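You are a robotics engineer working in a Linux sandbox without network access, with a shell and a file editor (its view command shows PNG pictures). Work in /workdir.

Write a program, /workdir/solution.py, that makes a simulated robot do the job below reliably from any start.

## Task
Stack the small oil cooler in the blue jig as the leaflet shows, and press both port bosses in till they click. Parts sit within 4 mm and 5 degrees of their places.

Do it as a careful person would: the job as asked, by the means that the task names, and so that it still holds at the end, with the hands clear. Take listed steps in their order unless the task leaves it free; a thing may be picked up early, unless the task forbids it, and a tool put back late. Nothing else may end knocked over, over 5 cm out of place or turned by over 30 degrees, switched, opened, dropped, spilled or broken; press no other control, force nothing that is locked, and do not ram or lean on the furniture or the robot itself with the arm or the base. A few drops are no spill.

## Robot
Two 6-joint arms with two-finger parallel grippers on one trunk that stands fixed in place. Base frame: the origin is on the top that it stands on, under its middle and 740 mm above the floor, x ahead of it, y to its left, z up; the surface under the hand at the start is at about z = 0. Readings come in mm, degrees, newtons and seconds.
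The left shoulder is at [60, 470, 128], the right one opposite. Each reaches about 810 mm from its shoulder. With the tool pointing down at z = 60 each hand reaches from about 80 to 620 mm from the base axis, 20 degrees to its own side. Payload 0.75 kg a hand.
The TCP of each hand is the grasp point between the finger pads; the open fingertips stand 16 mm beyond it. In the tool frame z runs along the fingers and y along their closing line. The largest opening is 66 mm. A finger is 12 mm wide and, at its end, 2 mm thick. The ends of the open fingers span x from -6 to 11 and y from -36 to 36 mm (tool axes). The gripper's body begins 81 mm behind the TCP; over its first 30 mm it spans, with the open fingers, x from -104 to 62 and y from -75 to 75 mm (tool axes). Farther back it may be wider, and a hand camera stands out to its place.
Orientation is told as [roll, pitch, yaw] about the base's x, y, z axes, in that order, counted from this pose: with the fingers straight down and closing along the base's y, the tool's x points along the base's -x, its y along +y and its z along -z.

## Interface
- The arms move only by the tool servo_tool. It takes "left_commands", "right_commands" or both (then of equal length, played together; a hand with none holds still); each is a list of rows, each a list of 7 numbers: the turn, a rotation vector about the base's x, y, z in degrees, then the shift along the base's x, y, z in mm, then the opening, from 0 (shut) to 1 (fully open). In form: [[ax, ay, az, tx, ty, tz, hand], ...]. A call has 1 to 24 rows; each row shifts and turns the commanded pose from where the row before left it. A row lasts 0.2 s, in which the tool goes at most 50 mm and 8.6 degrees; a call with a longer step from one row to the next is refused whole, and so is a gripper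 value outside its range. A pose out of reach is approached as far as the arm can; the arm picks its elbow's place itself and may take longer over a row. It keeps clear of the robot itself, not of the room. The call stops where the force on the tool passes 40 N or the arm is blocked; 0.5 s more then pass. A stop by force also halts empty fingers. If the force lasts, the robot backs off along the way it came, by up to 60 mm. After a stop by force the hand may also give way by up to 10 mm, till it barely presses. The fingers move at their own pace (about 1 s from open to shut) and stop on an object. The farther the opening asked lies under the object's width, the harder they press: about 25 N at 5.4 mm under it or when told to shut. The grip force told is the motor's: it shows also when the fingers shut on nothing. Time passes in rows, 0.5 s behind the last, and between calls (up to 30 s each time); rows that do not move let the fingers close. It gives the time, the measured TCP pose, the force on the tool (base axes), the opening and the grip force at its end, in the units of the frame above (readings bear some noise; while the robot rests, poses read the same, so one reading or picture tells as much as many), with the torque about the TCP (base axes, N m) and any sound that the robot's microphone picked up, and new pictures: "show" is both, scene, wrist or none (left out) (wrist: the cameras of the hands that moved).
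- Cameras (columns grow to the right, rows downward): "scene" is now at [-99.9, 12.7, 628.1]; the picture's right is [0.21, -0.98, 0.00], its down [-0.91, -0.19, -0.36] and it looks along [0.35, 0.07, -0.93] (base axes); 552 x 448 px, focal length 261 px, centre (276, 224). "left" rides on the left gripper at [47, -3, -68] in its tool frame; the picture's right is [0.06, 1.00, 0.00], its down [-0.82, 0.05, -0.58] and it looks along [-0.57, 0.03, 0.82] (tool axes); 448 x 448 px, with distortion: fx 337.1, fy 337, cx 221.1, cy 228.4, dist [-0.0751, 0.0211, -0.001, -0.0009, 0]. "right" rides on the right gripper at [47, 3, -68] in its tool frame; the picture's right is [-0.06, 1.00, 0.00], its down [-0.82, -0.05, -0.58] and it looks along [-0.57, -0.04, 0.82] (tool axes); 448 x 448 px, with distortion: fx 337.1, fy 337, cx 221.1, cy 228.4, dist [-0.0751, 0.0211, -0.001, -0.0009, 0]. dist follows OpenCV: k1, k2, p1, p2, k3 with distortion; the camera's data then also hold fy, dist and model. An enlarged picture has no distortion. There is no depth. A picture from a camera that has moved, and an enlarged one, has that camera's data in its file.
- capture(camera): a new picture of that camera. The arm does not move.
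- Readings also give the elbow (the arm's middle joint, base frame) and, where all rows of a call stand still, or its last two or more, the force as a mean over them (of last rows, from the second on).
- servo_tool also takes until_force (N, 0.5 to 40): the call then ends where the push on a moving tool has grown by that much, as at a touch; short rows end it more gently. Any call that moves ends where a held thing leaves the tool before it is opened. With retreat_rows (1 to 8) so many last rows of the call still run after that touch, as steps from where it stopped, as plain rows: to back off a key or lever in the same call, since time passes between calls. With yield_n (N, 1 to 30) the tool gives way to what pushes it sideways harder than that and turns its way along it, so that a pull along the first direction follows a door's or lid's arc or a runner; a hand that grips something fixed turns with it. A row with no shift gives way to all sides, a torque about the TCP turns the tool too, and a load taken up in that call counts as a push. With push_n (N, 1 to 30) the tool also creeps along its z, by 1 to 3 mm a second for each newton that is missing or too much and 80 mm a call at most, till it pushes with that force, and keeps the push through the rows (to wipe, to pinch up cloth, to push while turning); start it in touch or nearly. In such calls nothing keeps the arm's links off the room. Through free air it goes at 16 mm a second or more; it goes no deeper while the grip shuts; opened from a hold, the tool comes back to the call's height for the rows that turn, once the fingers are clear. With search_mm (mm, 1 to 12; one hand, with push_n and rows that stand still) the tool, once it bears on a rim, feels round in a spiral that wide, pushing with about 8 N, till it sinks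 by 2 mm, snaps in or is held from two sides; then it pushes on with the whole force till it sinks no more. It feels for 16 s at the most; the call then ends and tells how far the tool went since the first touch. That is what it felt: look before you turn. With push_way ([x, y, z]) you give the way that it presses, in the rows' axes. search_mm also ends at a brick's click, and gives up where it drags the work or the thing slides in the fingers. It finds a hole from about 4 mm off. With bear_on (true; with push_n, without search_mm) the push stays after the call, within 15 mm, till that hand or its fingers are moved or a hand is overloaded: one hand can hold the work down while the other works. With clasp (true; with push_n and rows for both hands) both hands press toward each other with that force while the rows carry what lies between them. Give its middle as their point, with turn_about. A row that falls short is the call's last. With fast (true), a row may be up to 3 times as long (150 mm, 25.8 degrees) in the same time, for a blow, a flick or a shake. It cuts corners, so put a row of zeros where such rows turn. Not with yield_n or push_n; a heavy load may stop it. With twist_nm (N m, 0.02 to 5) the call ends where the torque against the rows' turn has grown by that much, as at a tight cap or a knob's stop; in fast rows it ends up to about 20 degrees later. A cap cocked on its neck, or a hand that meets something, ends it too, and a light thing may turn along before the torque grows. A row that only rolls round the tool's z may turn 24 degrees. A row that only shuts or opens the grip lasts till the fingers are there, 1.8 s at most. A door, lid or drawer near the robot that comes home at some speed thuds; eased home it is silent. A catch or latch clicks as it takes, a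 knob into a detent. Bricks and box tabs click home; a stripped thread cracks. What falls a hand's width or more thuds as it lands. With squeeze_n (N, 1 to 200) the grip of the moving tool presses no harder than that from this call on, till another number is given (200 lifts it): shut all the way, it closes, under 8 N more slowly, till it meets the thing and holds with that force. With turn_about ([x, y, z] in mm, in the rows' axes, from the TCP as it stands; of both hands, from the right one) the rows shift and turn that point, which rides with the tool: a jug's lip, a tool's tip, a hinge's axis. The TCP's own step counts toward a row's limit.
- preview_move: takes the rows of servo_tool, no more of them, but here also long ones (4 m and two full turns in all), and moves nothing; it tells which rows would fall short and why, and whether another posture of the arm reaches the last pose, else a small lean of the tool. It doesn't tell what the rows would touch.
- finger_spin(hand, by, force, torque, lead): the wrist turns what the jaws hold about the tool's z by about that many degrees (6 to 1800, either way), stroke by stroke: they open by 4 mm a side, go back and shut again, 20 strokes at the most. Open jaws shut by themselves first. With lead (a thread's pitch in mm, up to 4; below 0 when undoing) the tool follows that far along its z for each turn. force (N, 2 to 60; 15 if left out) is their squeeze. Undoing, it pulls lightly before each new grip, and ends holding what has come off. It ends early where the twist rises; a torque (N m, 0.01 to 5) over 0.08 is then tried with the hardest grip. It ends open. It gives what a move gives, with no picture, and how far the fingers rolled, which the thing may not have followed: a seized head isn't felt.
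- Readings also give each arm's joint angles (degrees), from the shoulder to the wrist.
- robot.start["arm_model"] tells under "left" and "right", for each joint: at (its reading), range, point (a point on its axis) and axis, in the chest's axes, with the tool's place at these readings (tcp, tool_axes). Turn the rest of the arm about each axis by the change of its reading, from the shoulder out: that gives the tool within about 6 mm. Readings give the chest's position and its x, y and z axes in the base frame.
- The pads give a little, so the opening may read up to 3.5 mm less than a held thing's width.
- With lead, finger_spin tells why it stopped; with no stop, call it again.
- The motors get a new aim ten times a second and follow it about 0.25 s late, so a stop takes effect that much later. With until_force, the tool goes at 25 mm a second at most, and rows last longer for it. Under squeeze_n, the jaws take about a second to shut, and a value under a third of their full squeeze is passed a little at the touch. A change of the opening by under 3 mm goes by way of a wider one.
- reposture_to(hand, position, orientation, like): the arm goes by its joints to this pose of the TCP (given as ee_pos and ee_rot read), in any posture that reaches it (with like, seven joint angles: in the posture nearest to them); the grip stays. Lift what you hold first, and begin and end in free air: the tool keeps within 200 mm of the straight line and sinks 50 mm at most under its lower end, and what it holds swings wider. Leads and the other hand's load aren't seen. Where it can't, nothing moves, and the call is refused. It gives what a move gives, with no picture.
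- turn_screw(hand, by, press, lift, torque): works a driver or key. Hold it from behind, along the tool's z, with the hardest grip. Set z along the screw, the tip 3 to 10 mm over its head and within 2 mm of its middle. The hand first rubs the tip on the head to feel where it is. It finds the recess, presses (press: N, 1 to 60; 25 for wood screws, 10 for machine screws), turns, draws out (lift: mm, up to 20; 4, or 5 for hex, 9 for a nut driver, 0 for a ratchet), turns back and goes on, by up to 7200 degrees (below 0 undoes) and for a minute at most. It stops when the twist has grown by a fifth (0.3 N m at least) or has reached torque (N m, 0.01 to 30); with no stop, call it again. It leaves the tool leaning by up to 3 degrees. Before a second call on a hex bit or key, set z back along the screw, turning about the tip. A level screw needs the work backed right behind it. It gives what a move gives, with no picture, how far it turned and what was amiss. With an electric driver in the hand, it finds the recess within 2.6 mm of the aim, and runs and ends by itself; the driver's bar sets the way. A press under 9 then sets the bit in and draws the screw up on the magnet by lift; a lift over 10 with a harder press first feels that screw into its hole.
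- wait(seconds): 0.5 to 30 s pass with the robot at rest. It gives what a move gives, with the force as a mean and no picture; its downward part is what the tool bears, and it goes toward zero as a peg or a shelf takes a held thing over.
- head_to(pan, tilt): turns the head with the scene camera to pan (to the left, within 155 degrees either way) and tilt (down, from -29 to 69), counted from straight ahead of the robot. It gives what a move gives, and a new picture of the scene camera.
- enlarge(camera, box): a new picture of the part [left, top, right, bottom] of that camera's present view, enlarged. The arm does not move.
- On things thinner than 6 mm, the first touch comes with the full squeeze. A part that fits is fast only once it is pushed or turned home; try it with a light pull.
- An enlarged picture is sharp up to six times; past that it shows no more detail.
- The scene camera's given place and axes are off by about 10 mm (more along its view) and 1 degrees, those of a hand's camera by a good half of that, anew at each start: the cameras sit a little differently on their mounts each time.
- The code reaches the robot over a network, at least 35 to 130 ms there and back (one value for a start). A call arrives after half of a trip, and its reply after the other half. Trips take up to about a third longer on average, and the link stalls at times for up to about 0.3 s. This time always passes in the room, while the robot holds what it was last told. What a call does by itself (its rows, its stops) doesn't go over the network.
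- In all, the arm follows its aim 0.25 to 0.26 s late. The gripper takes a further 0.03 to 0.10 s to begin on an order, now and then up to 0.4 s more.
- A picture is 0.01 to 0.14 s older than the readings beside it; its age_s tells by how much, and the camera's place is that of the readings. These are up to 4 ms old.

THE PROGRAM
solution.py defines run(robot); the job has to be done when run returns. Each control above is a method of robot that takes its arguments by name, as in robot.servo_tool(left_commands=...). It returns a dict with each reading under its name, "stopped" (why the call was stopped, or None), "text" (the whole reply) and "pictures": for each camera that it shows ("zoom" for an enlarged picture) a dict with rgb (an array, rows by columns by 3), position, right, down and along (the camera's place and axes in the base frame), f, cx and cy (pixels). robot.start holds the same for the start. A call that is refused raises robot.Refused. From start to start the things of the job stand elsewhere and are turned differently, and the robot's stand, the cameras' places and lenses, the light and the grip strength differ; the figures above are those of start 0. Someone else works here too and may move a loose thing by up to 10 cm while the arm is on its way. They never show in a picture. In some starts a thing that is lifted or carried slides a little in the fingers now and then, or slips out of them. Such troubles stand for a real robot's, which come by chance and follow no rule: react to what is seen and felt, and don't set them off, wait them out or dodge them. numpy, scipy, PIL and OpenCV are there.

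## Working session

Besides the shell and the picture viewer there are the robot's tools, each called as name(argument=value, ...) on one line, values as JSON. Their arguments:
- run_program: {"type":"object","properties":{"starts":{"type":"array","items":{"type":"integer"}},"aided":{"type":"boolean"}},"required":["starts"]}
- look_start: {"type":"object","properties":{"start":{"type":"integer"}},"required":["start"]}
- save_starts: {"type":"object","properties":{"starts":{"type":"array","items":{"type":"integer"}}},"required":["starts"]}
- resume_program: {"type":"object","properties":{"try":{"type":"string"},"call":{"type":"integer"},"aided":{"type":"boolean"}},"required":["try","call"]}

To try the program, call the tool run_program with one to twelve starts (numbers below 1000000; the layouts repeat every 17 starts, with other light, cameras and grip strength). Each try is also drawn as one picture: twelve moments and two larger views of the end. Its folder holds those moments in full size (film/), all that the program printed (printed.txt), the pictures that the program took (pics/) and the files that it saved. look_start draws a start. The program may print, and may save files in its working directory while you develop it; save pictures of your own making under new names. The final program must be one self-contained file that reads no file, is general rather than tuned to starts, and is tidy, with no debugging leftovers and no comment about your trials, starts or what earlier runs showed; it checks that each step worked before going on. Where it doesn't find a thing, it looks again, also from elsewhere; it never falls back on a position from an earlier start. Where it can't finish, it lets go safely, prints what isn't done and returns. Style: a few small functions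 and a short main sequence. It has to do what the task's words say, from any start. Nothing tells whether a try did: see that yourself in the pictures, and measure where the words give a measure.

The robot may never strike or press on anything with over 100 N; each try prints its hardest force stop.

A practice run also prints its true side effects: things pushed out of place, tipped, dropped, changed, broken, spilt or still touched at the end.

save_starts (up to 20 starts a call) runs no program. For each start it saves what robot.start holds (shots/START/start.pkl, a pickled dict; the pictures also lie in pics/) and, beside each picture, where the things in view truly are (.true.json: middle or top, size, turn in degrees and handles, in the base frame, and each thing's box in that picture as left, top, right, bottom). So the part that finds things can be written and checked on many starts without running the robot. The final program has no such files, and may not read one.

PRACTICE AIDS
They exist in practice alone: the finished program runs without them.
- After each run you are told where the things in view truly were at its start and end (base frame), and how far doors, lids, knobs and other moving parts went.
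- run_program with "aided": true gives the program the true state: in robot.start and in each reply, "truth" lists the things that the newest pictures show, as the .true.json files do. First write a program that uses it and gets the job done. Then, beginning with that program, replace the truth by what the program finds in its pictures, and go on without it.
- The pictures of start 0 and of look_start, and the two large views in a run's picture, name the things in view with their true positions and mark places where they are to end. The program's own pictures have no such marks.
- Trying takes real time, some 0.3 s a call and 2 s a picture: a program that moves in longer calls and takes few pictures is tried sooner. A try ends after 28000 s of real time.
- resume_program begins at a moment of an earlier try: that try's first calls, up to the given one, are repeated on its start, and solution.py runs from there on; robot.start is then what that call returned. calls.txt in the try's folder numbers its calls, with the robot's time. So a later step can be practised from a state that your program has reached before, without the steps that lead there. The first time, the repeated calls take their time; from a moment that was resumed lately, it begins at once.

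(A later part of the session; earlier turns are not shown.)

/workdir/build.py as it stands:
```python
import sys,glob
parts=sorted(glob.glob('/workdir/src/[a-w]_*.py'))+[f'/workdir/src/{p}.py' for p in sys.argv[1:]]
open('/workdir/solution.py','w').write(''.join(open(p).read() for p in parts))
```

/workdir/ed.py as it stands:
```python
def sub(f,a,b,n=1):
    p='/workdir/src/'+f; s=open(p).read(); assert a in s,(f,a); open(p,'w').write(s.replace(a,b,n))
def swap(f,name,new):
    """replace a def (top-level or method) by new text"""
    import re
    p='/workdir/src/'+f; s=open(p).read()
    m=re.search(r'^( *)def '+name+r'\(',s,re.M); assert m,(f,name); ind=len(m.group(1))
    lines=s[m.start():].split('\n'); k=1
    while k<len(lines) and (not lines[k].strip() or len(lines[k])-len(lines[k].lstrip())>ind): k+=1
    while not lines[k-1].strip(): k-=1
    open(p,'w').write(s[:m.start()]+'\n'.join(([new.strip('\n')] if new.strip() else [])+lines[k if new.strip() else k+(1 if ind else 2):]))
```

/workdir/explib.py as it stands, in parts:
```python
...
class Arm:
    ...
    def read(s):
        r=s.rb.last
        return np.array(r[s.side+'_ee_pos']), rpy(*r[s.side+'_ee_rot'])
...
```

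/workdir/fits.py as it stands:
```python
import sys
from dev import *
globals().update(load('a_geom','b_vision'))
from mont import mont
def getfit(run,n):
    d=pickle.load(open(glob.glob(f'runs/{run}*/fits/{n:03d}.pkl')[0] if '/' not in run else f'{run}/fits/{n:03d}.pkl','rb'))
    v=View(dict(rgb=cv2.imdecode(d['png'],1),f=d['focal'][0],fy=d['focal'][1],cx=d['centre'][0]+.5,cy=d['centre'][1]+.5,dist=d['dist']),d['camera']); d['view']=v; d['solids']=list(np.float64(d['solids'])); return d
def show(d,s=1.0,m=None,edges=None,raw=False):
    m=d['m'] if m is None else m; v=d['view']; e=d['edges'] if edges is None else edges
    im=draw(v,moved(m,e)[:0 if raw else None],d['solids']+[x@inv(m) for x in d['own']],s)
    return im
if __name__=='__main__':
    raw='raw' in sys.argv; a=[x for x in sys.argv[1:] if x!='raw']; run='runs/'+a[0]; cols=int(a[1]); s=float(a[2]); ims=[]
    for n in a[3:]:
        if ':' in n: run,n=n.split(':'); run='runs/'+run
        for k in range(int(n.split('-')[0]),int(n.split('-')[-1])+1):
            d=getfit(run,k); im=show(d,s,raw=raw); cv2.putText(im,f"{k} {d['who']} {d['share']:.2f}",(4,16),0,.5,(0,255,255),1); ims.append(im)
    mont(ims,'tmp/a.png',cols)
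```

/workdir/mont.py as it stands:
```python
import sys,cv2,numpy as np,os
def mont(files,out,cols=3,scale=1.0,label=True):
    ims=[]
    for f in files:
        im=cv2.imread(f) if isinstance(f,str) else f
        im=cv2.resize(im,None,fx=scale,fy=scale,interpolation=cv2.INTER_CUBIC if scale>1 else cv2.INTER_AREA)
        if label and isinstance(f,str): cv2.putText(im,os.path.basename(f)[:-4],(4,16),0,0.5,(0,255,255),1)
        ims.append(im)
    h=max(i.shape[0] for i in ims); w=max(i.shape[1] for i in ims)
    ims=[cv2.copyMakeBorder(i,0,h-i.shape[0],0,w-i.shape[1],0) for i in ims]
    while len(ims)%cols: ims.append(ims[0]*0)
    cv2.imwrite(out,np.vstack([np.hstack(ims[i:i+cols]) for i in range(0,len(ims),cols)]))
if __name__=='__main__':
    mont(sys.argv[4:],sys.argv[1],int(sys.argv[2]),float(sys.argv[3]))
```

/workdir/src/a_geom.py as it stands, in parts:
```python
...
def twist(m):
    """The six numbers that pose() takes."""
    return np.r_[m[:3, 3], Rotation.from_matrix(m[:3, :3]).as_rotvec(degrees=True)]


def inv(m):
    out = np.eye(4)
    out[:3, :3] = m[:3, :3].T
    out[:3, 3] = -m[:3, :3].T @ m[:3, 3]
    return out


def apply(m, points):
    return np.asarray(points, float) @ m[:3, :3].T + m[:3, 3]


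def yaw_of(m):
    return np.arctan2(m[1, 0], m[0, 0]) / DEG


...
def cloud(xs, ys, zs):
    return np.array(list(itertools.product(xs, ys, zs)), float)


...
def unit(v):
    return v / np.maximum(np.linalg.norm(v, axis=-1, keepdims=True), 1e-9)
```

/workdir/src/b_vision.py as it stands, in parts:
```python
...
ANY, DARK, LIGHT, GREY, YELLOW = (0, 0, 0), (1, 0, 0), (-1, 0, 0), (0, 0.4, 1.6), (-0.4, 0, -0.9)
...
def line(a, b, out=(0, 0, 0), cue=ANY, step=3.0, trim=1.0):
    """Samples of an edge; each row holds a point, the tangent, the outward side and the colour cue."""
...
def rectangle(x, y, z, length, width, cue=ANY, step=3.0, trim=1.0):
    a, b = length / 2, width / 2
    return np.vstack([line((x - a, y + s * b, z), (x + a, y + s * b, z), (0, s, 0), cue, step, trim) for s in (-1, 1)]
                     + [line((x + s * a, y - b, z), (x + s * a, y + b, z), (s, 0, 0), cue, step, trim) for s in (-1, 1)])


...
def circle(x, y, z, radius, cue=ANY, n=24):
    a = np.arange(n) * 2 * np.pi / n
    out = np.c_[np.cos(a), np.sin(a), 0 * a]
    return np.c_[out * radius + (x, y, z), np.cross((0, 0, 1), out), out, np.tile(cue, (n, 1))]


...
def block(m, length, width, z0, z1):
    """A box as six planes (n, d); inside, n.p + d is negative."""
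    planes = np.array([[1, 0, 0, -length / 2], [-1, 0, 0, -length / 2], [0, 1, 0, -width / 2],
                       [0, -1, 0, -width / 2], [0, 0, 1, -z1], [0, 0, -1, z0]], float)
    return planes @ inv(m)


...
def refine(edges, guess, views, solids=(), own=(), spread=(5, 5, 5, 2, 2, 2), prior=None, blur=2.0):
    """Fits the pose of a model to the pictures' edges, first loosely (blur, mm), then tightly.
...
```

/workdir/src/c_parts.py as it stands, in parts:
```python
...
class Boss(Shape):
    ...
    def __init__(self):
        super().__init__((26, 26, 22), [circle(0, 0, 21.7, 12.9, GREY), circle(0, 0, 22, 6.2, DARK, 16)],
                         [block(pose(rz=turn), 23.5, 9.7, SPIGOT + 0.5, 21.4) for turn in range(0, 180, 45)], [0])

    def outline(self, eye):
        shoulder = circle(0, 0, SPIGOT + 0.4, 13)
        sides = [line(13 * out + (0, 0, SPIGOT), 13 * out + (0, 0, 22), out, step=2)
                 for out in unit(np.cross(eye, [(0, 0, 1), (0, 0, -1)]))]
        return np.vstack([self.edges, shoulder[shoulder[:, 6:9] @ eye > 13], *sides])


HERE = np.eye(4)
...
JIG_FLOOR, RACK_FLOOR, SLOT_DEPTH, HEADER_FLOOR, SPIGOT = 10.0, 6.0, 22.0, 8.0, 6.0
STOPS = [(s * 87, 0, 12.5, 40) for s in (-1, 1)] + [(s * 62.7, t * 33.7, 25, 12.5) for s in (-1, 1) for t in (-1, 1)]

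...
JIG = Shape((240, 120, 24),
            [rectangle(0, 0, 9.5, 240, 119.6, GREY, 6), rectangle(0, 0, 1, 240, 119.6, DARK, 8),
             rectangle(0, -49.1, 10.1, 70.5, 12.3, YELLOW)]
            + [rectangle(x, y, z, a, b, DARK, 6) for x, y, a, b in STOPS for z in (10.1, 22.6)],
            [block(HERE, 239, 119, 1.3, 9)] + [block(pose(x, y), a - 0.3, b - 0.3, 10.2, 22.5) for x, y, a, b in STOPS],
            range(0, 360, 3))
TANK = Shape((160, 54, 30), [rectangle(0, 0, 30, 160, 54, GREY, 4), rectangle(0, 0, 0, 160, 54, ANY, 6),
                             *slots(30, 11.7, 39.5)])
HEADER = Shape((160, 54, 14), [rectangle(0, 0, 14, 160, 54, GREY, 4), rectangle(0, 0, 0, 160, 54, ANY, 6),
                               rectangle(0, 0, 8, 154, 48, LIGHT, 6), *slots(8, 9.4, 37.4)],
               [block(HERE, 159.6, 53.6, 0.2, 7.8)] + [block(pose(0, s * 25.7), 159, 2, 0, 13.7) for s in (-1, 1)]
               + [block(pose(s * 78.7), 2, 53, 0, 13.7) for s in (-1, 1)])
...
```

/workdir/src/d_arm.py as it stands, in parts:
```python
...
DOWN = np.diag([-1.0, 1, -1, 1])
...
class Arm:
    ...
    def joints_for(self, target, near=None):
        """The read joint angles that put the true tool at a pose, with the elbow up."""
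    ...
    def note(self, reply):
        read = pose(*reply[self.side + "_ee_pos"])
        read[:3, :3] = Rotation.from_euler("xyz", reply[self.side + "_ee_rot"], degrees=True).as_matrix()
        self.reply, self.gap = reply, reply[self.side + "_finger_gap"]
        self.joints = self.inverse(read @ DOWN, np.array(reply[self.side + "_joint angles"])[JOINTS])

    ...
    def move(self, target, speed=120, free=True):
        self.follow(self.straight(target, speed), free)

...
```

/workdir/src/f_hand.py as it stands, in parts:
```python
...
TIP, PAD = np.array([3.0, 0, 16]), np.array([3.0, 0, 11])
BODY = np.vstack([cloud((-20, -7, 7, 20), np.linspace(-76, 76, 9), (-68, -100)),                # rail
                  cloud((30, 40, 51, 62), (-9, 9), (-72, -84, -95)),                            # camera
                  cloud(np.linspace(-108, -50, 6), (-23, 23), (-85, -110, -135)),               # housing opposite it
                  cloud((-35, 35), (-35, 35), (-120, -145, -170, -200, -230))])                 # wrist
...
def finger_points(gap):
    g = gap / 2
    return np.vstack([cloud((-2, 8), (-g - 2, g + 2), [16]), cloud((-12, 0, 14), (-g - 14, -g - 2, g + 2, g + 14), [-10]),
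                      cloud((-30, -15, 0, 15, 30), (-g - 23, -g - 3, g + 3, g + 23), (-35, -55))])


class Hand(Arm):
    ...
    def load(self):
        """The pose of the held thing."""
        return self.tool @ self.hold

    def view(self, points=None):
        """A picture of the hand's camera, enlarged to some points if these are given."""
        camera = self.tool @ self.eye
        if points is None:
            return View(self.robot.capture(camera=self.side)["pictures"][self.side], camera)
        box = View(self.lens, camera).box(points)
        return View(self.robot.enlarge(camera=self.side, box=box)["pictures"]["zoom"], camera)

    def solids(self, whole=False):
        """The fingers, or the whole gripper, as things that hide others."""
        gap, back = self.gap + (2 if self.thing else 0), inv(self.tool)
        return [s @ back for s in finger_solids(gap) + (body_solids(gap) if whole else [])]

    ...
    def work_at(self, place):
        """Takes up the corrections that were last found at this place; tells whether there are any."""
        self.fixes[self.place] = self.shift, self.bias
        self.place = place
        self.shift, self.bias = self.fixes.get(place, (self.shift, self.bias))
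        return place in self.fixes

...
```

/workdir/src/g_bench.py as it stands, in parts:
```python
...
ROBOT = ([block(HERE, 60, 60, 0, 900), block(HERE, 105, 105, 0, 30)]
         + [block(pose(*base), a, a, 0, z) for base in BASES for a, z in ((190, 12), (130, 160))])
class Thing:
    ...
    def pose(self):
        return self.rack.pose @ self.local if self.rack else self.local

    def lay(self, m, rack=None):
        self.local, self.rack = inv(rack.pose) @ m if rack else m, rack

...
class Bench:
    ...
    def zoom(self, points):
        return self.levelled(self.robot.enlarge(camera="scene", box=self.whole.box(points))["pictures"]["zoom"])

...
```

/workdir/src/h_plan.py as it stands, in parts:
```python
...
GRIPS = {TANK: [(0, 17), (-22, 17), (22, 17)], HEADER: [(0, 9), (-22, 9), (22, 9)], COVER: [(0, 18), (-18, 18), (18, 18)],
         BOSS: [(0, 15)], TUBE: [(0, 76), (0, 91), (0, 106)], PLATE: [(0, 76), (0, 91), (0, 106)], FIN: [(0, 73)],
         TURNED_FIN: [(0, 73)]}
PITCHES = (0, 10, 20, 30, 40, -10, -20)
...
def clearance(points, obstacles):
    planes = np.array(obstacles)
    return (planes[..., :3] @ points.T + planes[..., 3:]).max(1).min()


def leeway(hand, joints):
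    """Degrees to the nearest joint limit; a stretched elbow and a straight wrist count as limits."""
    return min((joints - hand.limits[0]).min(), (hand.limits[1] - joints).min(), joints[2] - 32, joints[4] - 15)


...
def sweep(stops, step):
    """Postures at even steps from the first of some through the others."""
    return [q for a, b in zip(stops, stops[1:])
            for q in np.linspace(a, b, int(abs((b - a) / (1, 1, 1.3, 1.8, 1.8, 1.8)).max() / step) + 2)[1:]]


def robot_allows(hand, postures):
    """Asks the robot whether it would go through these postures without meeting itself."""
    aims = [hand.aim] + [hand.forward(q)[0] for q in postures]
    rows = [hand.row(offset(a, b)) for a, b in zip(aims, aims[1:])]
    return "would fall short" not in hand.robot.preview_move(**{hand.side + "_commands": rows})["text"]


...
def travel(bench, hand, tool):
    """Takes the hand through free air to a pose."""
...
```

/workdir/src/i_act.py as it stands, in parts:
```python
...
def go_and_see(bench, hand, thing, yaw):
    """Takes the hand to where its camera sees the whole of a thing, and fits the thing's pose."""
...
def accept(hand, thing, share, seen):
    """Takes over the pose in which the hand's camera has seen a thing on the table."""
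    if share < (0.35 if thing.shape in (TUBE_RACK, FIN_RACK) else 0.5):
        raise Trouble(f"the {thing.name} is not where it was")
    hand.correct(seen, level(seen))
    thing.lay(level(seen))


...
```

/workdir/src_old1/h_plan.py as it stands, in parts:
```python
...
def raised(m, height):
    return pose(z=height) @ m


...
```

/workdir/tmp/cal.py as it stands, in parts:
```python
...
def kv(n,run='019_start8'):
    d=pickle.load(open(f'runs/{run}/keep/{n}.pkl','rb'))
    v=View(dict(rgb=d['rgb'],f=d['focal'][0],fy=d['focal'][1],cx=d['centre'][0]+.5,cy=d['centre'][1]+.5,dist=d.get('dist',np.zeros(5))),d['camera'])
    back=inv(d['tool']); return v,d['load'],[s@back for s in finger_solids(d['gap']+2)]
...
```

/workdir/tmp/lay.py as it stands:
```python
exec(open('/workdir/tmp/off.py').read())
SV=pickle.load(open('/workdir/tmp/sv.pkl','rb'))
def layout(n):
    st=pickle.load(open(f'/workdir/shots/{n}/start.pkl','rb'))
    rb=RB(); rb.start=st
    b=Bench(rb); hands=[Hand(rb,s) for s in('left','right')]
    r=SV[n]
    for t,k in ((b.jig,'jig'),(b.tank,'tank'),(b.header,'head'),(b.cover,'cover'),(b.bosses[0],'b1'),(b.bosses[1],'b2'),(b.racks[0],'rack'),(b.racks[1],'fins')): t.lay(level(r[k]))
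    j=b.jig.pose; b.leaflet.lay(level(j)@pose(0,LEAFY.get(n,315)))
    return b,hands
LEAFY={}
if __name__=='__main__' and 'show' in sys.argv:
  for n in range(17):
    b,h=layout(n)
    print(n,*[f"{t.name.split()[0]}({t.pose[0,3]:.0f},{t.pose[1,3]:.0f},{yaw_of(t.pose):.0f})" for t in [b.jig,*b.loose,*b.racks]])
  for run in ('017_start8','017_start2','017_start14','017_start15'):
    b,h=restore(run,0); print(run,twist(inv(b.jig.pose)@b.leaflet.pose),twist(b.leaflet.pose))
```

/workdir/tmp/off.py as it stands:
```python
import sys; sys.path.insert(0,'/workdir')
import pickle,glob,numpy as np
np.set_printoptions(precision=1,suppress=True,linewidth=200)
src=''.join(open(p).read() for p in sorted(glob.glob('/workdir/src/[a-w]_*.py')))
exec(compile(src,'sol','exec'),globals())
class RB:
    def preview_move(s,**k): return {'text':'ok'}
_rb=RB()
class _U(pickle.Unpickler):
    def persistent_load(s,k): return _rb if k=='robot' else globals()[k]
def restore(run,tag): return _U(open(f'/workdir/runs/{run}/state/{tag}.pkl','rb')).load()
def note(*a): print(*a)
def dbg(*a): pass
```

View /workdir/tmp/a.png

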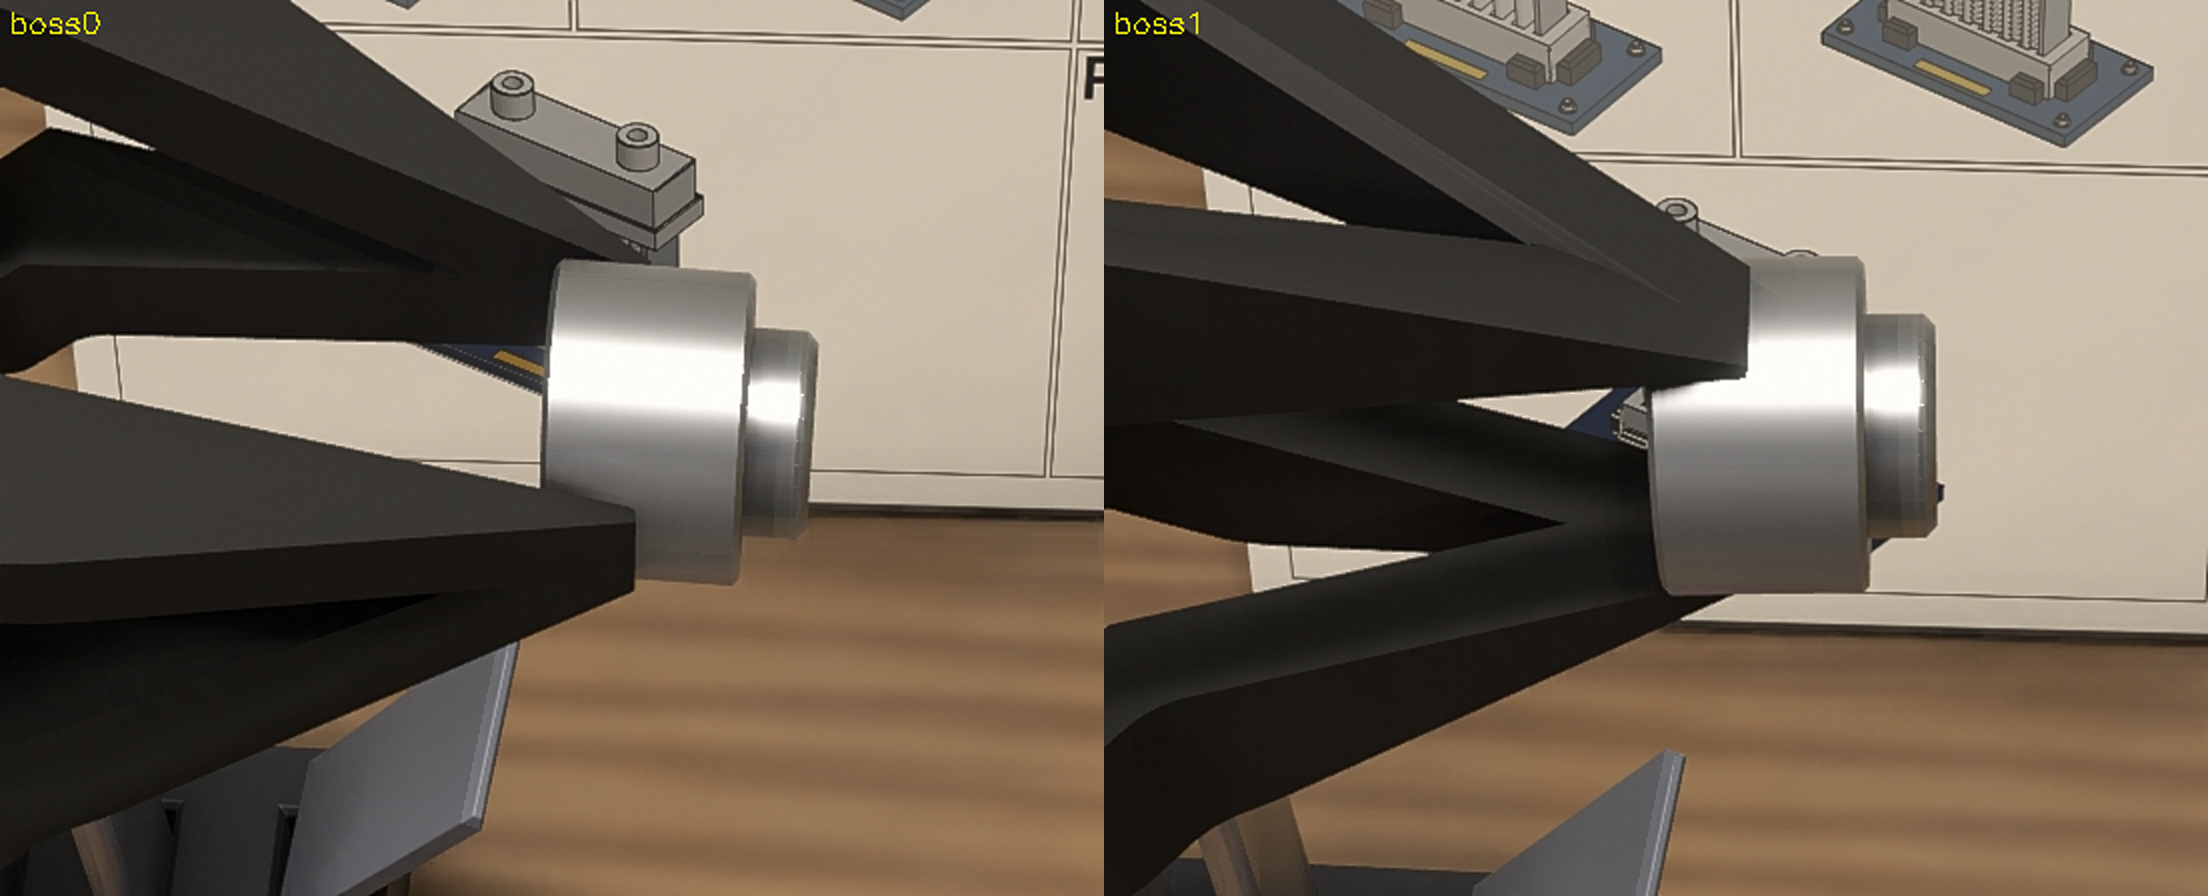

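```bash
cd /workdir; python3 - <<'E'
exec(open('/workdir/tmp/cal.py').read())
def back(v,m,px):
    c=v.camera; d=c[:3,:3]@np.r_[(np.array(px)-v.centre)/v.focal,1]; n=unit((c[:3,3]-m[:3,3])); n=n-m[:3,2]*(n@m[:3,2]); 
    t=((m[:3,3]-c[:3,3])@n)/(d@n); return apply(inv(m),c[:3,3]+t*d)
v,m,s=kv('boss1')
P={k:back(v,m,((x-1104)/2,y/2)) for k,(x,y) in dict(a=(1760,257),b=(1760,594),top=(1653,425),sh=(1866,425),end=(1937,425),s1=(1900,314),s2=(1900,537)).items()}
print('D',np.linalg.norm(P['a']-P['b']),'body',np.linalg.norm(P['top']-P['sh']),'spig',np.linalg.norm(P['sh']-P['end']),'d',np.linalg.norm(P['s1']-P['s2']),P)
v,m,s=kv('boss0')
P={k:back(v,m,((x)/2,y/2)) for k,(x,y) in dict(a=(700,269),b=(680,582),top=(545,415),sh=(748,430),end=(813,435),s1=(785,329),s2=(772,537)).items()}
print('D',np.linalg.norm(P['a']-P['b']),'body',np.linalg.norm(P['top']-P['sh']),'spig',np.linalg.norm(P['sh']-P['end']),'d',np.linalg.norm(P['s1']-P['s2']),P)
for k in (2,3,4):
    d=getfit('runs/024_start8',k); v=d['view']
    def model(R,r): return np.vstack([circle(0,0,22,R,GREY,48),circle(0,0,22,r,DARK,32)]),[]
    for R in (13.2,):
      for r in (6.3,6.5,6.8,7):
        e=model(R,r)[0]; m,sh,_=refine(e,d['m'],[v],spread=(5,5,15,.5,.5,.5)); print(k,R,r,round(sh,2),twist(inv(d['guess'])@m))
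E
```

```text
D 26.66905819968764 body 18.18733852190209 spig 6.0754272970550645 d 17.659651203769887 {'a': array([ 12.53, -10.96,   3.83]), 'b': array([-7.53,  6.58,  4.89]), 'top': array([ 2.82, -2.47, 13.48]), 'sh': array([ 2.57, -2.25, -4.71]), 'end': array([  2.49,  -2.18, -10.78]), 's1': array([ 9.08, -7.94, -7.83]), 's2': array([-4.21,  3.68, -7.4 ])}
D 26.734790826533867 body 18.45154367974667 spig 5.929025835250557 d 17.7843308364385 {'a': array([10.89, 13.02,  0.23]), 'b': array([-6.23, -7.45,  1.7 ]), 'top': array([ 2.83,  3.38, 14.11]), 'sh': array([ 2.29,  2.73, -4.32]), 'end': array([  2.1 ,   2.51, -10.24]), 's1': array([ 7.81,  9.34, -7.49]), 's2': array([-3.59, -4.29, -6.7 ])}
2 13.2 6.3 0.92 [-20.21   9.86   7.71   0.02  -0.01   0.  ]
2 13.2 6.5 0.92 [-20.18   9.87   6.79   0.02  -0.     0.  ]
2 13.2 6.8 0.9 [-20.15   9.89   5.25   0.02  -0.     0.  ]
2 13.2 7 0.87 [-20.12   9.9    4.47   0.02  -0.     0.  ]
3 13.2 6.3 0.93 [  0.32  -2.41 -31.67   0.    -0.27   0.15]
3 13.2 6.5 0.92 [  0.41  -2.43 -32.25   0.    -0.26   0.15]
3 13.2 6.8 0.9 [  0.55  -2.46 -33.13   0.    -0.26   0.15]
3 13.2 7 0.85 [  0.59  -2.45 -33.48  -0.01  -0.26   0.15]
4 13.2 6.3 0.64 [  0.14  -0.14 -20.37   0.06   0.34   0.05]
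4 13.2 6.5 0.67 [  0.29  -0.14 -21.57   0.08   0.4    0.05]
4 13.2 6.8 0.64 [  0.44  -0.14 -22.67   0.07   0.34   0.05]
4 13.2 7 0.54 [  0.31  -0.04 -22.72   0.04   0.21   0.05]
```

```bash
cd /workdir; for r in runs/017_start*; do echo $r; grep -E "==|lowered -2" $r/log.txt | sed -E 's/^[0-9]+ //; s/t [0-9.]+ gap [0-9.]+//; s/\] \[.*//' | awk '/==/{n=$2" "$3" "$4" "$5} /lowered/{print n, $0}' | cut -c1-150; done
```

```text
runs/017_start14
lower tank left 10.0 lowered -2  F [-1.6, 8.2, -1.6] err [-0.5 -0.8  1.3 -0.1 -0.2 -0.1] fix [12.5 -5.8  3.6
tube 6 left 30.0 lowered -2  F [1.3, -4.7, 1.2] err [ 1.1  0.2  1.8  0.2 -0.5 -0.3] fix [ 15.9 -10.8   6.2
runs/017_start15
lower tank left -0.0 lowered -2  F [-0.3, 3.6, 0.2] err [-0.5  0.1  1.2  0.1 -0.3  0.1] fix [  3.7 -12.3   1.4
tube 1 left 10.0 lowered -2  F [-0.6, 3.0, -0.7] err [ 0.   0.5  0.8 -0.  -0.3 -0.4] fix [  6.6 -11.    1.1
tube 2 left 10.0 lowered -2  F [0.7, -1.2, 5.7] err [ 2.3  0.6  0.2 -0.  -0.3 -0.2] fix [  7.9 -10.6   0.8
tube 3 left 10.0 lowered -2  F [2.6, -2.7, 7.6] err [ 1.6  0.6 -0.2  0.1 -0.4  0.1] fix [  7.5 -10.3   0.4
tube 4 left -0.0 lowered -2  F [1.5, -4.4, 8.2] err [-0.1  0.5 -0.6  0.1 -0.1 -0.1] fix [ 6.1 -8.   0.6
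tube 5 left -0.0 lowered -2  F [0.8, -1.6, 5.5] err [ 0.7  0.2 -0.7 -0.  -0.2  0. ] fix [  6.  -10.    0.4
tube 6 left -0.0 lowered -2  F [0.5, 1.5, 4.3] err [ 0.   0.2 -0.7  0.1 -0.   0.1] fix [  6.1 -11.1   0.5
runs/017_start2
lower tank left 10.0 lowered -2  F [0.2, 2.8, -1.0] err [-0.7 -0.1  1.5 -0.1 -0.4  0.1] fix [14.4 18.7  3.8
tube 1 left 10.0 lowered -2  F [0.6, -5.6, 2.0] err [ 1.3 -0.7  0.9 -0.2 -0.5 -0.1] fix [16.3 18.5  4.3
tube 2 left 20.0 lowered -2  F [-0.4, -0.4, 2.0] err [ 1.1  0.6  0.9  0.3 -0.3 -0.3] fix [17.6 19.9  3.7
tube 3 left 20.0 lowered -2  F [0.2, -0.9, 3.6] err [ 1.1  0.5 -0.   0.  -0.2  0.1] fix [16.8 22.2  2.6
tube 4 left 10.0 lowered -2  F [-0.8, 2.2, 0.4] err [ 0.5 -0.2 -0.5 -0.1 -0.5 -0.3] fix [16.6 20.8  2.2
tube 5 left 10.0 lowered -2  F [0.2, -1.7, 5.7] err [ 1.7  0.4  0.   0.  -0.2 -0.2] fix [15.8 16.3  3.8
tube 6 left -0.0 lowered -2  F [0.6, -2.3, 3.7] err [ 0.5 -0.5 -1.1 -0.1 -0.3 -0.1] fix [15.1 19.2  2.9
side plate 1 left lowered -2  F [0.0, 1.8, 0.9] err [-0.3 -0.2  2.9 -0.  -0.6 -0.1] fix [15.5 17.6  4.6
side plate 2 left lowered -2  F [-0.7, 2.2, 3.1] err [ 0.3 -0.1 -0.2 -0.1 -0.3  0. ] fix [15.3 19.2  2.7
runs/017_start8
lower tank left -0.0 lowered -2  F [-1.1, 7.1, -2.7] err [ 0.1 -0.1  1.7  0.1 -0.4 -0.1] fix [ 9.3 -8.  -2.5
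tube 1 left 10.0 lowered -2  F [0.0, 0.5, 2.4] err [ 1.  -0.6  0.3 -0.1 -0.4  0.1] fix [  9.7 -10.5  -3. 
tube 2 left 10.0 lowered -2  F [0.8, -1.5, 2.2] err [ 1.7  0.4  0.4  0.1 -0.4 -0.4] fix [ 10.7 -11.1  -2.7
tube 3 left 10.0 lowered -2  F [-0.2, -2.3, 5.5] err [ 1.8 -0.5  0.   0.  -0.1  0. ] fix [10.3 -7.6 -3.3
tube 4 left -0.0 lowered -2  F [0.5, -3.6, 9.3] err [ 0.6  0.4 -0.3 -0.  -0.1 -0.1] fix [10.8 -5.8 -3.8
tube 5 left -0.0 lowered -2  F [0.6, -2.2, 6.7] err [ 0.8  0.2 -0.7  0.2 -0.2 -0.2] fix [10.9 -6.8 -4.1
tube 6 left -0.0 lowered -2  F [0.8, -2.7, 1.7] err [ 0.7 -0.4 -0.7  0.  -0.2 -0.2] fix [11.1 -8.3 -3.9
side plate 1 left lowered -2  F [0.8, 4.1, 1.2] err [ 0.3 -0.9  0.4  0.  -0.3 -0.3] fix [ 9.9 -7.5 -4. 
side plate 2 left lowered -2  F [-0.4, -4.0, 10.6] err [ 0.6  0.   0.2  0.  -0.3 -0.1] fix [10.8 -8.2 -3.4
```

```bash
cd /workdir; cat > tmp/t.py <<'E'
exec(open('/workdir/tmp/cal.py').read())
import os
for r in sorted(glob.glob('runs/01[2-7]_*'))+['runs/022_start8']:
    for f in sorted(glob.glob(r+'/fits/*.pkl')):
        d=pickle.load(open(f,'rb'))
        if d['who'] in('check',) and np.ptp(d['edges'][:,0])>150:
            d=getfit(r,int(f[-7:-4])); v=d['view']; sh=TANK if d['m'][2,3]<50 else HEADER
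            out=[]
            for e in (sh.edges, sh.edges[sh.edges[:,2]>1][:100], sh.edges[(sh.edges[:,9]==1)]):
                m,s,c=refine(e,d['m'],[v],d['solids'],sh.solids,(5,5,8,.1,.1,2),d['guess'])
                m,s,c=refine(e,m,[v],d['solids'],sh.solids,(5,5,8,.1,.1,2),d['guess'],1)
                out+=[round(s,2),twist(inv(d['guess'])@m)[:3]]
            print(r[5:],*out)
E
python3 tmp/t.py
```

```text
016_start14 0.59 [-0.62 -0.26  1.47] 0.06 [-1.8  -0.15  3.24] 0.94 [-0.66 -0.55  1.7 ]
016_start15 0.61 [-0.71 -0.08  1.72] 0.07 [-0.88  2.89  0.1 ] 0.94 [-0.72 -0.41  2.09]
017_start14 0.59 [-0.56 -0.47  0.96] 0.07 [-1.61  1.22  2.64] 0.94 [-0.62 -0.8   1.26]
017_start15 0.61 [-0.52 -0.55  1.39] 0.05 [-1.11  1.84 -1.99] 0.94 [-0.53 -0.92  1.78]
017_start2 0.65 [-0.62 -0.38  1.02] 0.16 [-0.24  0.97 -2.21] 0.95 [-0.67 -0.78  1.69]
017_start8 0.59 [-0.62 -0.45  1.57] 0.07 [-0.2  -2.53  2.54] 0.94 [-0.62 -0.75  1.85]
022_start8 0.85 [0.   0.38 1.99] 0.86 [-0.02 -0.23  0.31] 0.9 [-0.01  0.51  2.84]
```

```bash
cd /workdir; cat > tmp/e.py <<'E'
from ed import *
sub('c_parts.py','''(26, 26, 22), [circle(0, 0, 21.7, 12.9, GREY), circle(0, 0, 22, 6.2, DARK, 16)],
                         [block(pose(rz=turn), 23.5, 9.7, SPIGOT + 0.5, 21.4)''','''(26.4, 26.4, 24), [circle(0, 0, 24, 12.8, GREY), circle(0, 0, 24, 6.2, DARK, 16)],
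                         [block(pose(rz=turn), 23.5, 9.7, SPIGOT + 0.5, 23.4)''')
sub('c_parts.py','''        shoulder = circle(0, 0, SPIGOT + 0.4, 13)
        sides = [line(13 * out + (0, 0, SPIGOT), 13 * out + (0, 0, 22), out, step=2)
                 for out in unit(np.cross(eye, [(0, 0, 1), (0, 0, -1)]))]
        return np.vstack([self.edges, shoulder[shoulder[:, 6:9] @ eye > 13], *sides])''','''        shoulder = circle(0, 0, SPIGOT + 0.4, 13.2)
        sides = [line(13.2 * out + (0, 0, SPIGOT), 13.2 * out + (0, 0, 24), out, step=3)
                 for out in unit(np.cross(eye, [(0, 0, 1), (0, 0, -1)]))]
        return np.vstack([circle(0, 0, 24, 12.8, n=32), circle(0, 0, 24, 6.2), shoulder[shoulder[:, 6:9] @ eye > 13], *sides])''')
sub('c_parts.py','(s * 87, 0, 12.5, 40) for s in (-1, 1)] + [(s * 62.7, t * 33.7,','(s * 86.8, 0, 12.5, 40) for s in (-1, 1)] + [(s * 62.5, t * 33.6,')
sub('c_parts.py','rectangle(0, 0, 9.5, 240, 119.6, GREY, 6), rectangle(0, 0, 1, 240, 119.6, DARK, 8)','rectangle(0, 0, 9.5, 239.3, 119.3, GREY, 6), rectangle(0, 0, 1, 239.3, 119.3, DARK, 8)')
sub('c_parts.py','rectangle(0, -49.1,','rectangle(0, -49,')
sub('c_parts.py','block(HERE, 239, 119, 1.3, 9)','block(HERE, 238.6, 118.6, 1.3, 9)')
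sub('h_plan.py','BOSS: [(0, 15)]','BOSS: [(0, 17)]')
E
PYTHONPATH=. python3 tmp/e.py
python3 tmp/lay.py show | head -17
cat > tmp/t.py <<'E'
exec(open('/workdir/tmp/lay.py').read())
b,hands=layout(2); h=hands[1]
for f in b.fins:
    print(f.name,twist(f.pose)[[0,1,5]])
    for pitch in PITCHES:
        grasp=pose(0,0,73,ry=-pitch)@DOWN@pose(*-PAD)
        for turn in (0,180):
            tool=f.pose@pose(rz=turn)@grasp; ob=ROBOT+b.solids(f)
            body,fing=(clearance(apply(tool,p),ob) for p in(BODY,finger_points(54)))
            try: q=h.joints_for(tool); q2=h.joints_for(raised(tool,139)); s=f'{leeway(h,q):.0f} {leeway(h,q2):.0f} {q}'
            except Trouble: s='x'
            if abs(f.pose[1,3])>440: print('  ',pitch,turn,round(body),round(fing),s)
print(h.limits)
E
python3 tmp/t.py
```

```text
0 jig(178,-10,-90) lower(104,296,78) header(179,-253,100) upper(28,-208,71) boss(24,116,-0) boss(207,480,-0) tube(277,188,105) fin(301,-187,90)
1 jig(165,7,-88) lower(169,337,85) header(204,-222,92) upper(48,-255,105) boss(196,180,-0) boss(90,356,-0) tube(294,249,85) fin(315,-288,89)
2 jig(118,-38,-91) lower(13,169,176) header(86,-272,74) upper(-38,-209,105) boss(-48,310,-0) boss(252,121,-0) tube(161,246,90) fin(206,-365,86)
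3 jig(175,-9,-90) lower(60,160,61) header(126,-223,103) upper(20,-167,99) boss(164,367,-0) boss(191,424,-0) tube(275,226,99) fin(259,-290,92)
4 jig(122,-45,-90) lower(50,280,88) header(46,-298,93) upper(-44,-230,94) boss(-18,101,-0) boss(389,167,-0) tube(204,271,87) fin(201,-328,102)
5 jig(173,15,-90) lower(20,188,86) header(153,-225,93) upper(39,-261,57) boss(92,159,-0) boss(262,74,-0) tube(248,287,90) fin(432,-132,87)
6 jig(118,-49,-89) lower(75,286,98) header(105,-257,83) upper(-10,-245,118) boss(-24,235,-0) boss(227,47,-0) tube(225,263,78) fin(219,-288,83)
7 jig(163,57,-90) lower(9,253,75) header(148,-252,84) upper(27,-158,123) boss(308,145,-0) boss(78,30,0) tube(240,347,96) fin(280,-156,82)
8 jig(178,-7,-91) lower(94,209,157) header(171,-263,121) upper(37,-210,91) boss(167,299,-0) boss(84,-37,0) tube(314,207,86) fin(318,-262,86)
9 jig(189,-4,-90) lower(164,299,58) header(143,-213,64) upper(36,-211,85) boss(332,30,-0) boss(329,98,-0) tube(309,283,103) fin(294,-296,72)
10 jig(120,-0,-90) lower(21,197,25) header(4,-232,96) upper(321,-232,36) boss(24,295,-0) boss(84,333,-0) tube(204,320,80) fin(182,-268,83)
11 jig(119,-1,-90) lower(57,282,16) header(100,-222,84) upper(-17,-252,92) boss(338,304,-0) boss(323,392,-0) tube(210,289,90) fin(212,-289,78)
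12 jig(153,8,-90) lower(256,-7,89) header(124,-251,91) upper(21,-283,120) boss(60,301,-0) boss(4,110,-0) tube(212,332,82) fin(232,-240,76)
13 jig(131,-39,-90) lower(57,182,102) header(101,-282,36) upper(-25,-209,90) boss(-7,298,0) boss(-57,126,0) tube(222,167,120) fin(244,-334,94)
14 jig(183,-109,-90) lower(131,302,74) header(90,-274,126) upper(337,-168,100) boss(174,93,-0) boss(29,270,-0) tube(317,112,89) fin(261,-390,90)
15 jig(174,-9,-90) lower(93,158,34) header(164,-259,83) upper(32,-284,77) boss(57,280,-0) boss(291,77,-0) tube(307,298,94) fin(294,-274,103)
16 jig(178,-64,-90) lower(84,300,136) header(154,-296,84) upper(42,-257,95) boss(23,164,-0) boss(364,283,-0) tube(237,227,85) fin(287,-236,74)
fin strip 1 [ 200.2 -454.7   86.1]
   0 0 -2 16 28 29 [  7.4 -37.8 149.7  -0.1  68.1 -78.7]
   0 180 -2 16 28 29 [  5.  -38.1 149.9   0.   68.2  98.8]
   10 0 -3 18 28 28 [ -7.6 -38.2 150.5  10.7  68.7 -97.7]
   10 180 0 14 29 26 [ 18.9 -35.2 148.9  -9.7  70.4 116.4]
   20 0 -4 19 27 26 [ -21.7  -35.4  150.9   20.    71.9 -115.3]
   20 180 1 11 30 23 [ 30.2 -29.9 147.7 -17.1  74.4 130.5]
   30 0 -4 18 27 21 [ -33.3  -29.9  151.    26.6   76.2 -129.8]
   30 180 1 11 32 18 [ 38.6 -23.  146.3 -22.   78.9 141.1]
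   40 0 -5 18 27 17 [ -41.9  -22.5  150.7   30.9   80.5 -141.2]
   40 180 2 11 26 14 [ 44.8 -15.2 144.7 -25.3  83.4 149.1]
   -10 0 0 13 29 27 [ 21.  -34.4 148.7  -9.7  70.3 -61.5]
   -10 180 -3 18 27 28 [-10.  -37.9 150.5  10.7  68.8  79.8]
   -20 0 0 11 31 23 [ 31.8 -28.8 147.5 -16.8  74.1 -47.9]
   -20 180 -4 19 27 25 [-23.8 -34.6 150.9  19.8  71.8  62.5]
fin strip 2 [ 202.3 -424.8   86.1]
fin strip 3 [ 204.3 -394.9   86.1]
fin strip 4 [ 206.4 -364.9   86.1]
fin strip 5 [ 208.4 -335.    86.1]
fin strip 6 [ 210.5 -305.1   86.1]
fin strip 7 [ 212.5 -275.2   86.1]
[[-175. -104.    2. -175. -105. -175.]
 [ 175.   70.  178.  175.  126.  175.]]
```

```bash
cd /workdir; grep "checkpoint 0" runs/017_start2/log.txt; cat > src/x_exp.py <<'E'

def run(robot):
    bench, hands = restore('017_start2', 0)
    for h in hands: h.lens=robot.capture(camera=h.side)['pictures'][h.side]
    h=hands[1]; f=bench.fins[0]
    if bench.fins[6].pose[1,3]<f.pose[1,3]: f=bench.fins[6]
    h.work_at(f.rack); accept(h, f.rack, *go_and_see(bench, h, f.rack, yaw_of(f.pose)))
    note(twist(f.pose),h.shift)
    for pitch in (0,10,20,30,-10,-20):
        grasp=pose(0,0,73,ry=-pitch)@DOWN@pose(*-PAD)
        for turn in (0,180):
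            tool=f.pose@pose(rz=turn)@grasp
            note(pitch,turn,[robot_allows(h,sweep([h.joints,h.joints_for(raised(tool,130)),h.joints_for(pose(dx)@tool)],30)) for dx in (20,10,0,-10,-20,-30)])
    tool=raised(f.pose@pose(0,0,73)@DOWN@pose(*-PAD),20)
    travel(bench,h,raised(tool,100)); h.move(tool)
    bench.zoom(cloud((-40,300),(-560,-380),(0,200)))
    l=hands[0]; 
    travel(bench,l,pose(150,60,200)@pose(rz=90)@pose(ry=-35)@DOWN); l.view()
E
python3 build.py x_exp x_dbg
```

```text
10 checkpoint 0
```

resume_program(try="017_start2", call=10)

```text
start 2: the program ran to its end; ended at 40 s after 87 calls; force stops 0; side effects: none; picture: runs/025_start2/film.png
truly, at the start (base frame, mm): lower tank middle [13.0, 155.0, 15.0], turned 177.0 degrees; flat tube middle [160.0, 310.0, 64.0], turned -90.0 degrees; flat tube middle [160.0, 280.0, 64.0], turned -90.0 degrees; flat tube middle [160.0, 250.0, 64.0], turned -90.0 degrees; flat tube middle [161.0, 220.0, 64.0], turned -90.0 degrees; flat tube middle [161.0, 190.0, 64.0], turned -90.0 degrees; flat tube middle [161.0, 160.0, 64.0], turned -90.0 degrees; side plate middle [160.0, 338.0, 64.0], turned -90.0 degrees; side plate middle [161.0, 128.0, 64.0], turned -90.0 degrees; fin strip middle [215.0, -284.0, 46.0], turned -93.0 degrees; fin strip middle [213.0, -314.0, 46.0], turned -93.0 degrees; fin strip middle [212.0, -344.0, 46.0], turned -93.0 degrees; fin strip middle [210.0, -374.0, 46.0], turned -93.0 degrees; fin strip middle [209.0, -404.0, 46.0], turned -93.0 degrees; fin strip middle [207.0, -434.0, 46.0], turned -93.0 degrees; fin strip middle [205.0, -464.0, 46.0], turned -93.0 degrees
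truly, at the end (base frame, mm): lower tank middle [13.0, 155.0, 15.0], turned 177.0 degrees; flat tube middle [160.0, 310.0, 64.0], turned -90.0 degrees; flat tube middle [160.0, 280.0, 64.0], turned -90.0 degrees; flat tube middle [160.0, 250.0, 64.0], turned -90.0 degrees; flat tube middle [161.0, 220.0, 64.0], turned -90.0 degrees; flat tube middle [161.0, 190.0, 64.0], turned -90.0 degrees; flat tube middle [161.0, 160.0, 64.0], turned -90.0 degrees; side plate middle [160.0, 338.0, 64.0], turned -90.0 degrees; side plate middle [161.0, 128.0, 64.0], turned -90.0 degrees; fin strip middle [215.0, -284.0, 46.0], turned -93.0 degrees; fin strip middle [213.0, -314.0, 46.0], turned -93.0 degrees; fin strip middle [212.0, -344.0, 46.0], turned -93.0 degrees; fin strip middle [210.0, -374.0, 46.0], turned -93.0 degrees; fin strip middle [209.0, -404.0, 46.0], turned -93.0 degrees; fin strip middle [207.0, -434.0, 46.0], turned -93.0 degrees; fin strip middle [205.0, -464.0, 46.0], turned -93.0 degrees
 run
    travel(bench,l,pose(150,60,200)@pose(rz=90)@pose(ry=-35)@DOWN); l.view()
    ~~~~~~^^^^^^^^^^^^^^^^^^^^^^^^^^^^^^^^^^^^^^^^^^^^^^^^^^^^^^^^
  File "solution.py", line 945, in travel
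    raise Trouble(f"the {hand.side} arm has no way there")
<run_path>.Trouble: the left arm has no way there
```

```bash
cd /workdir; cut -c1-200 runs/025_start2/log.txt | head -40;  python3 mont.py tmp/a.png 2 1.3 $(ls runs/025_start2/pics/*.png | tail -2)
```

```text
6   fit001 go_and_see 0.83 [-24.4 -12.5   1.5  -0.8   2.4  -1.1] 
6 [ 208.5 -479.1    6.     0.     0.    84.8] [  4.4 -19.4  -1.6]
12 0 0 [True, True, False, False, False, False]
18 0 180 [True, True, False, False, False, False]
24 10 0 [True, True, False, False, False, False]
30 10 180 [True, True, True, False, False, False]
36 20 0 [True, True, False, False, False, False]
42 20 180 [True, True, True, False, False, False]
48 30 0 [True, True, False, False, False, False]
54 30 180 [True, True, True, False, False, False]
60 -10 0 [True, True, True, False, False, False]
66 -10 180 [True, True, False, False, False, False]
72 -20 0 [True, True, True, False, False, False]
78 -20 180 [True, True, False, False, False, False]
87 Traceback (most recent call last):
  File "solution.py", line 1285, in run
    try: _run(rb)
         ~~~~^^^^
  File "solution.py", line 1237, in run
    travel(bench,l,pose(150,60,200)@pose(rz=90)@pose(ry=-35)@DOWN); l.view()
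    ~~~~~~^^^^^^^^^^^^^^^^^^^^^^^^^^^^^^^^^^^^^^^^^^^^^^^^^^^^^^^^
  File "solution.py", line 945, in travel
    raise Trouble(f"the {hand.side} arm has no way there")
<run_path>.Trouble: the left arm has no way there

87 cpu 1
```

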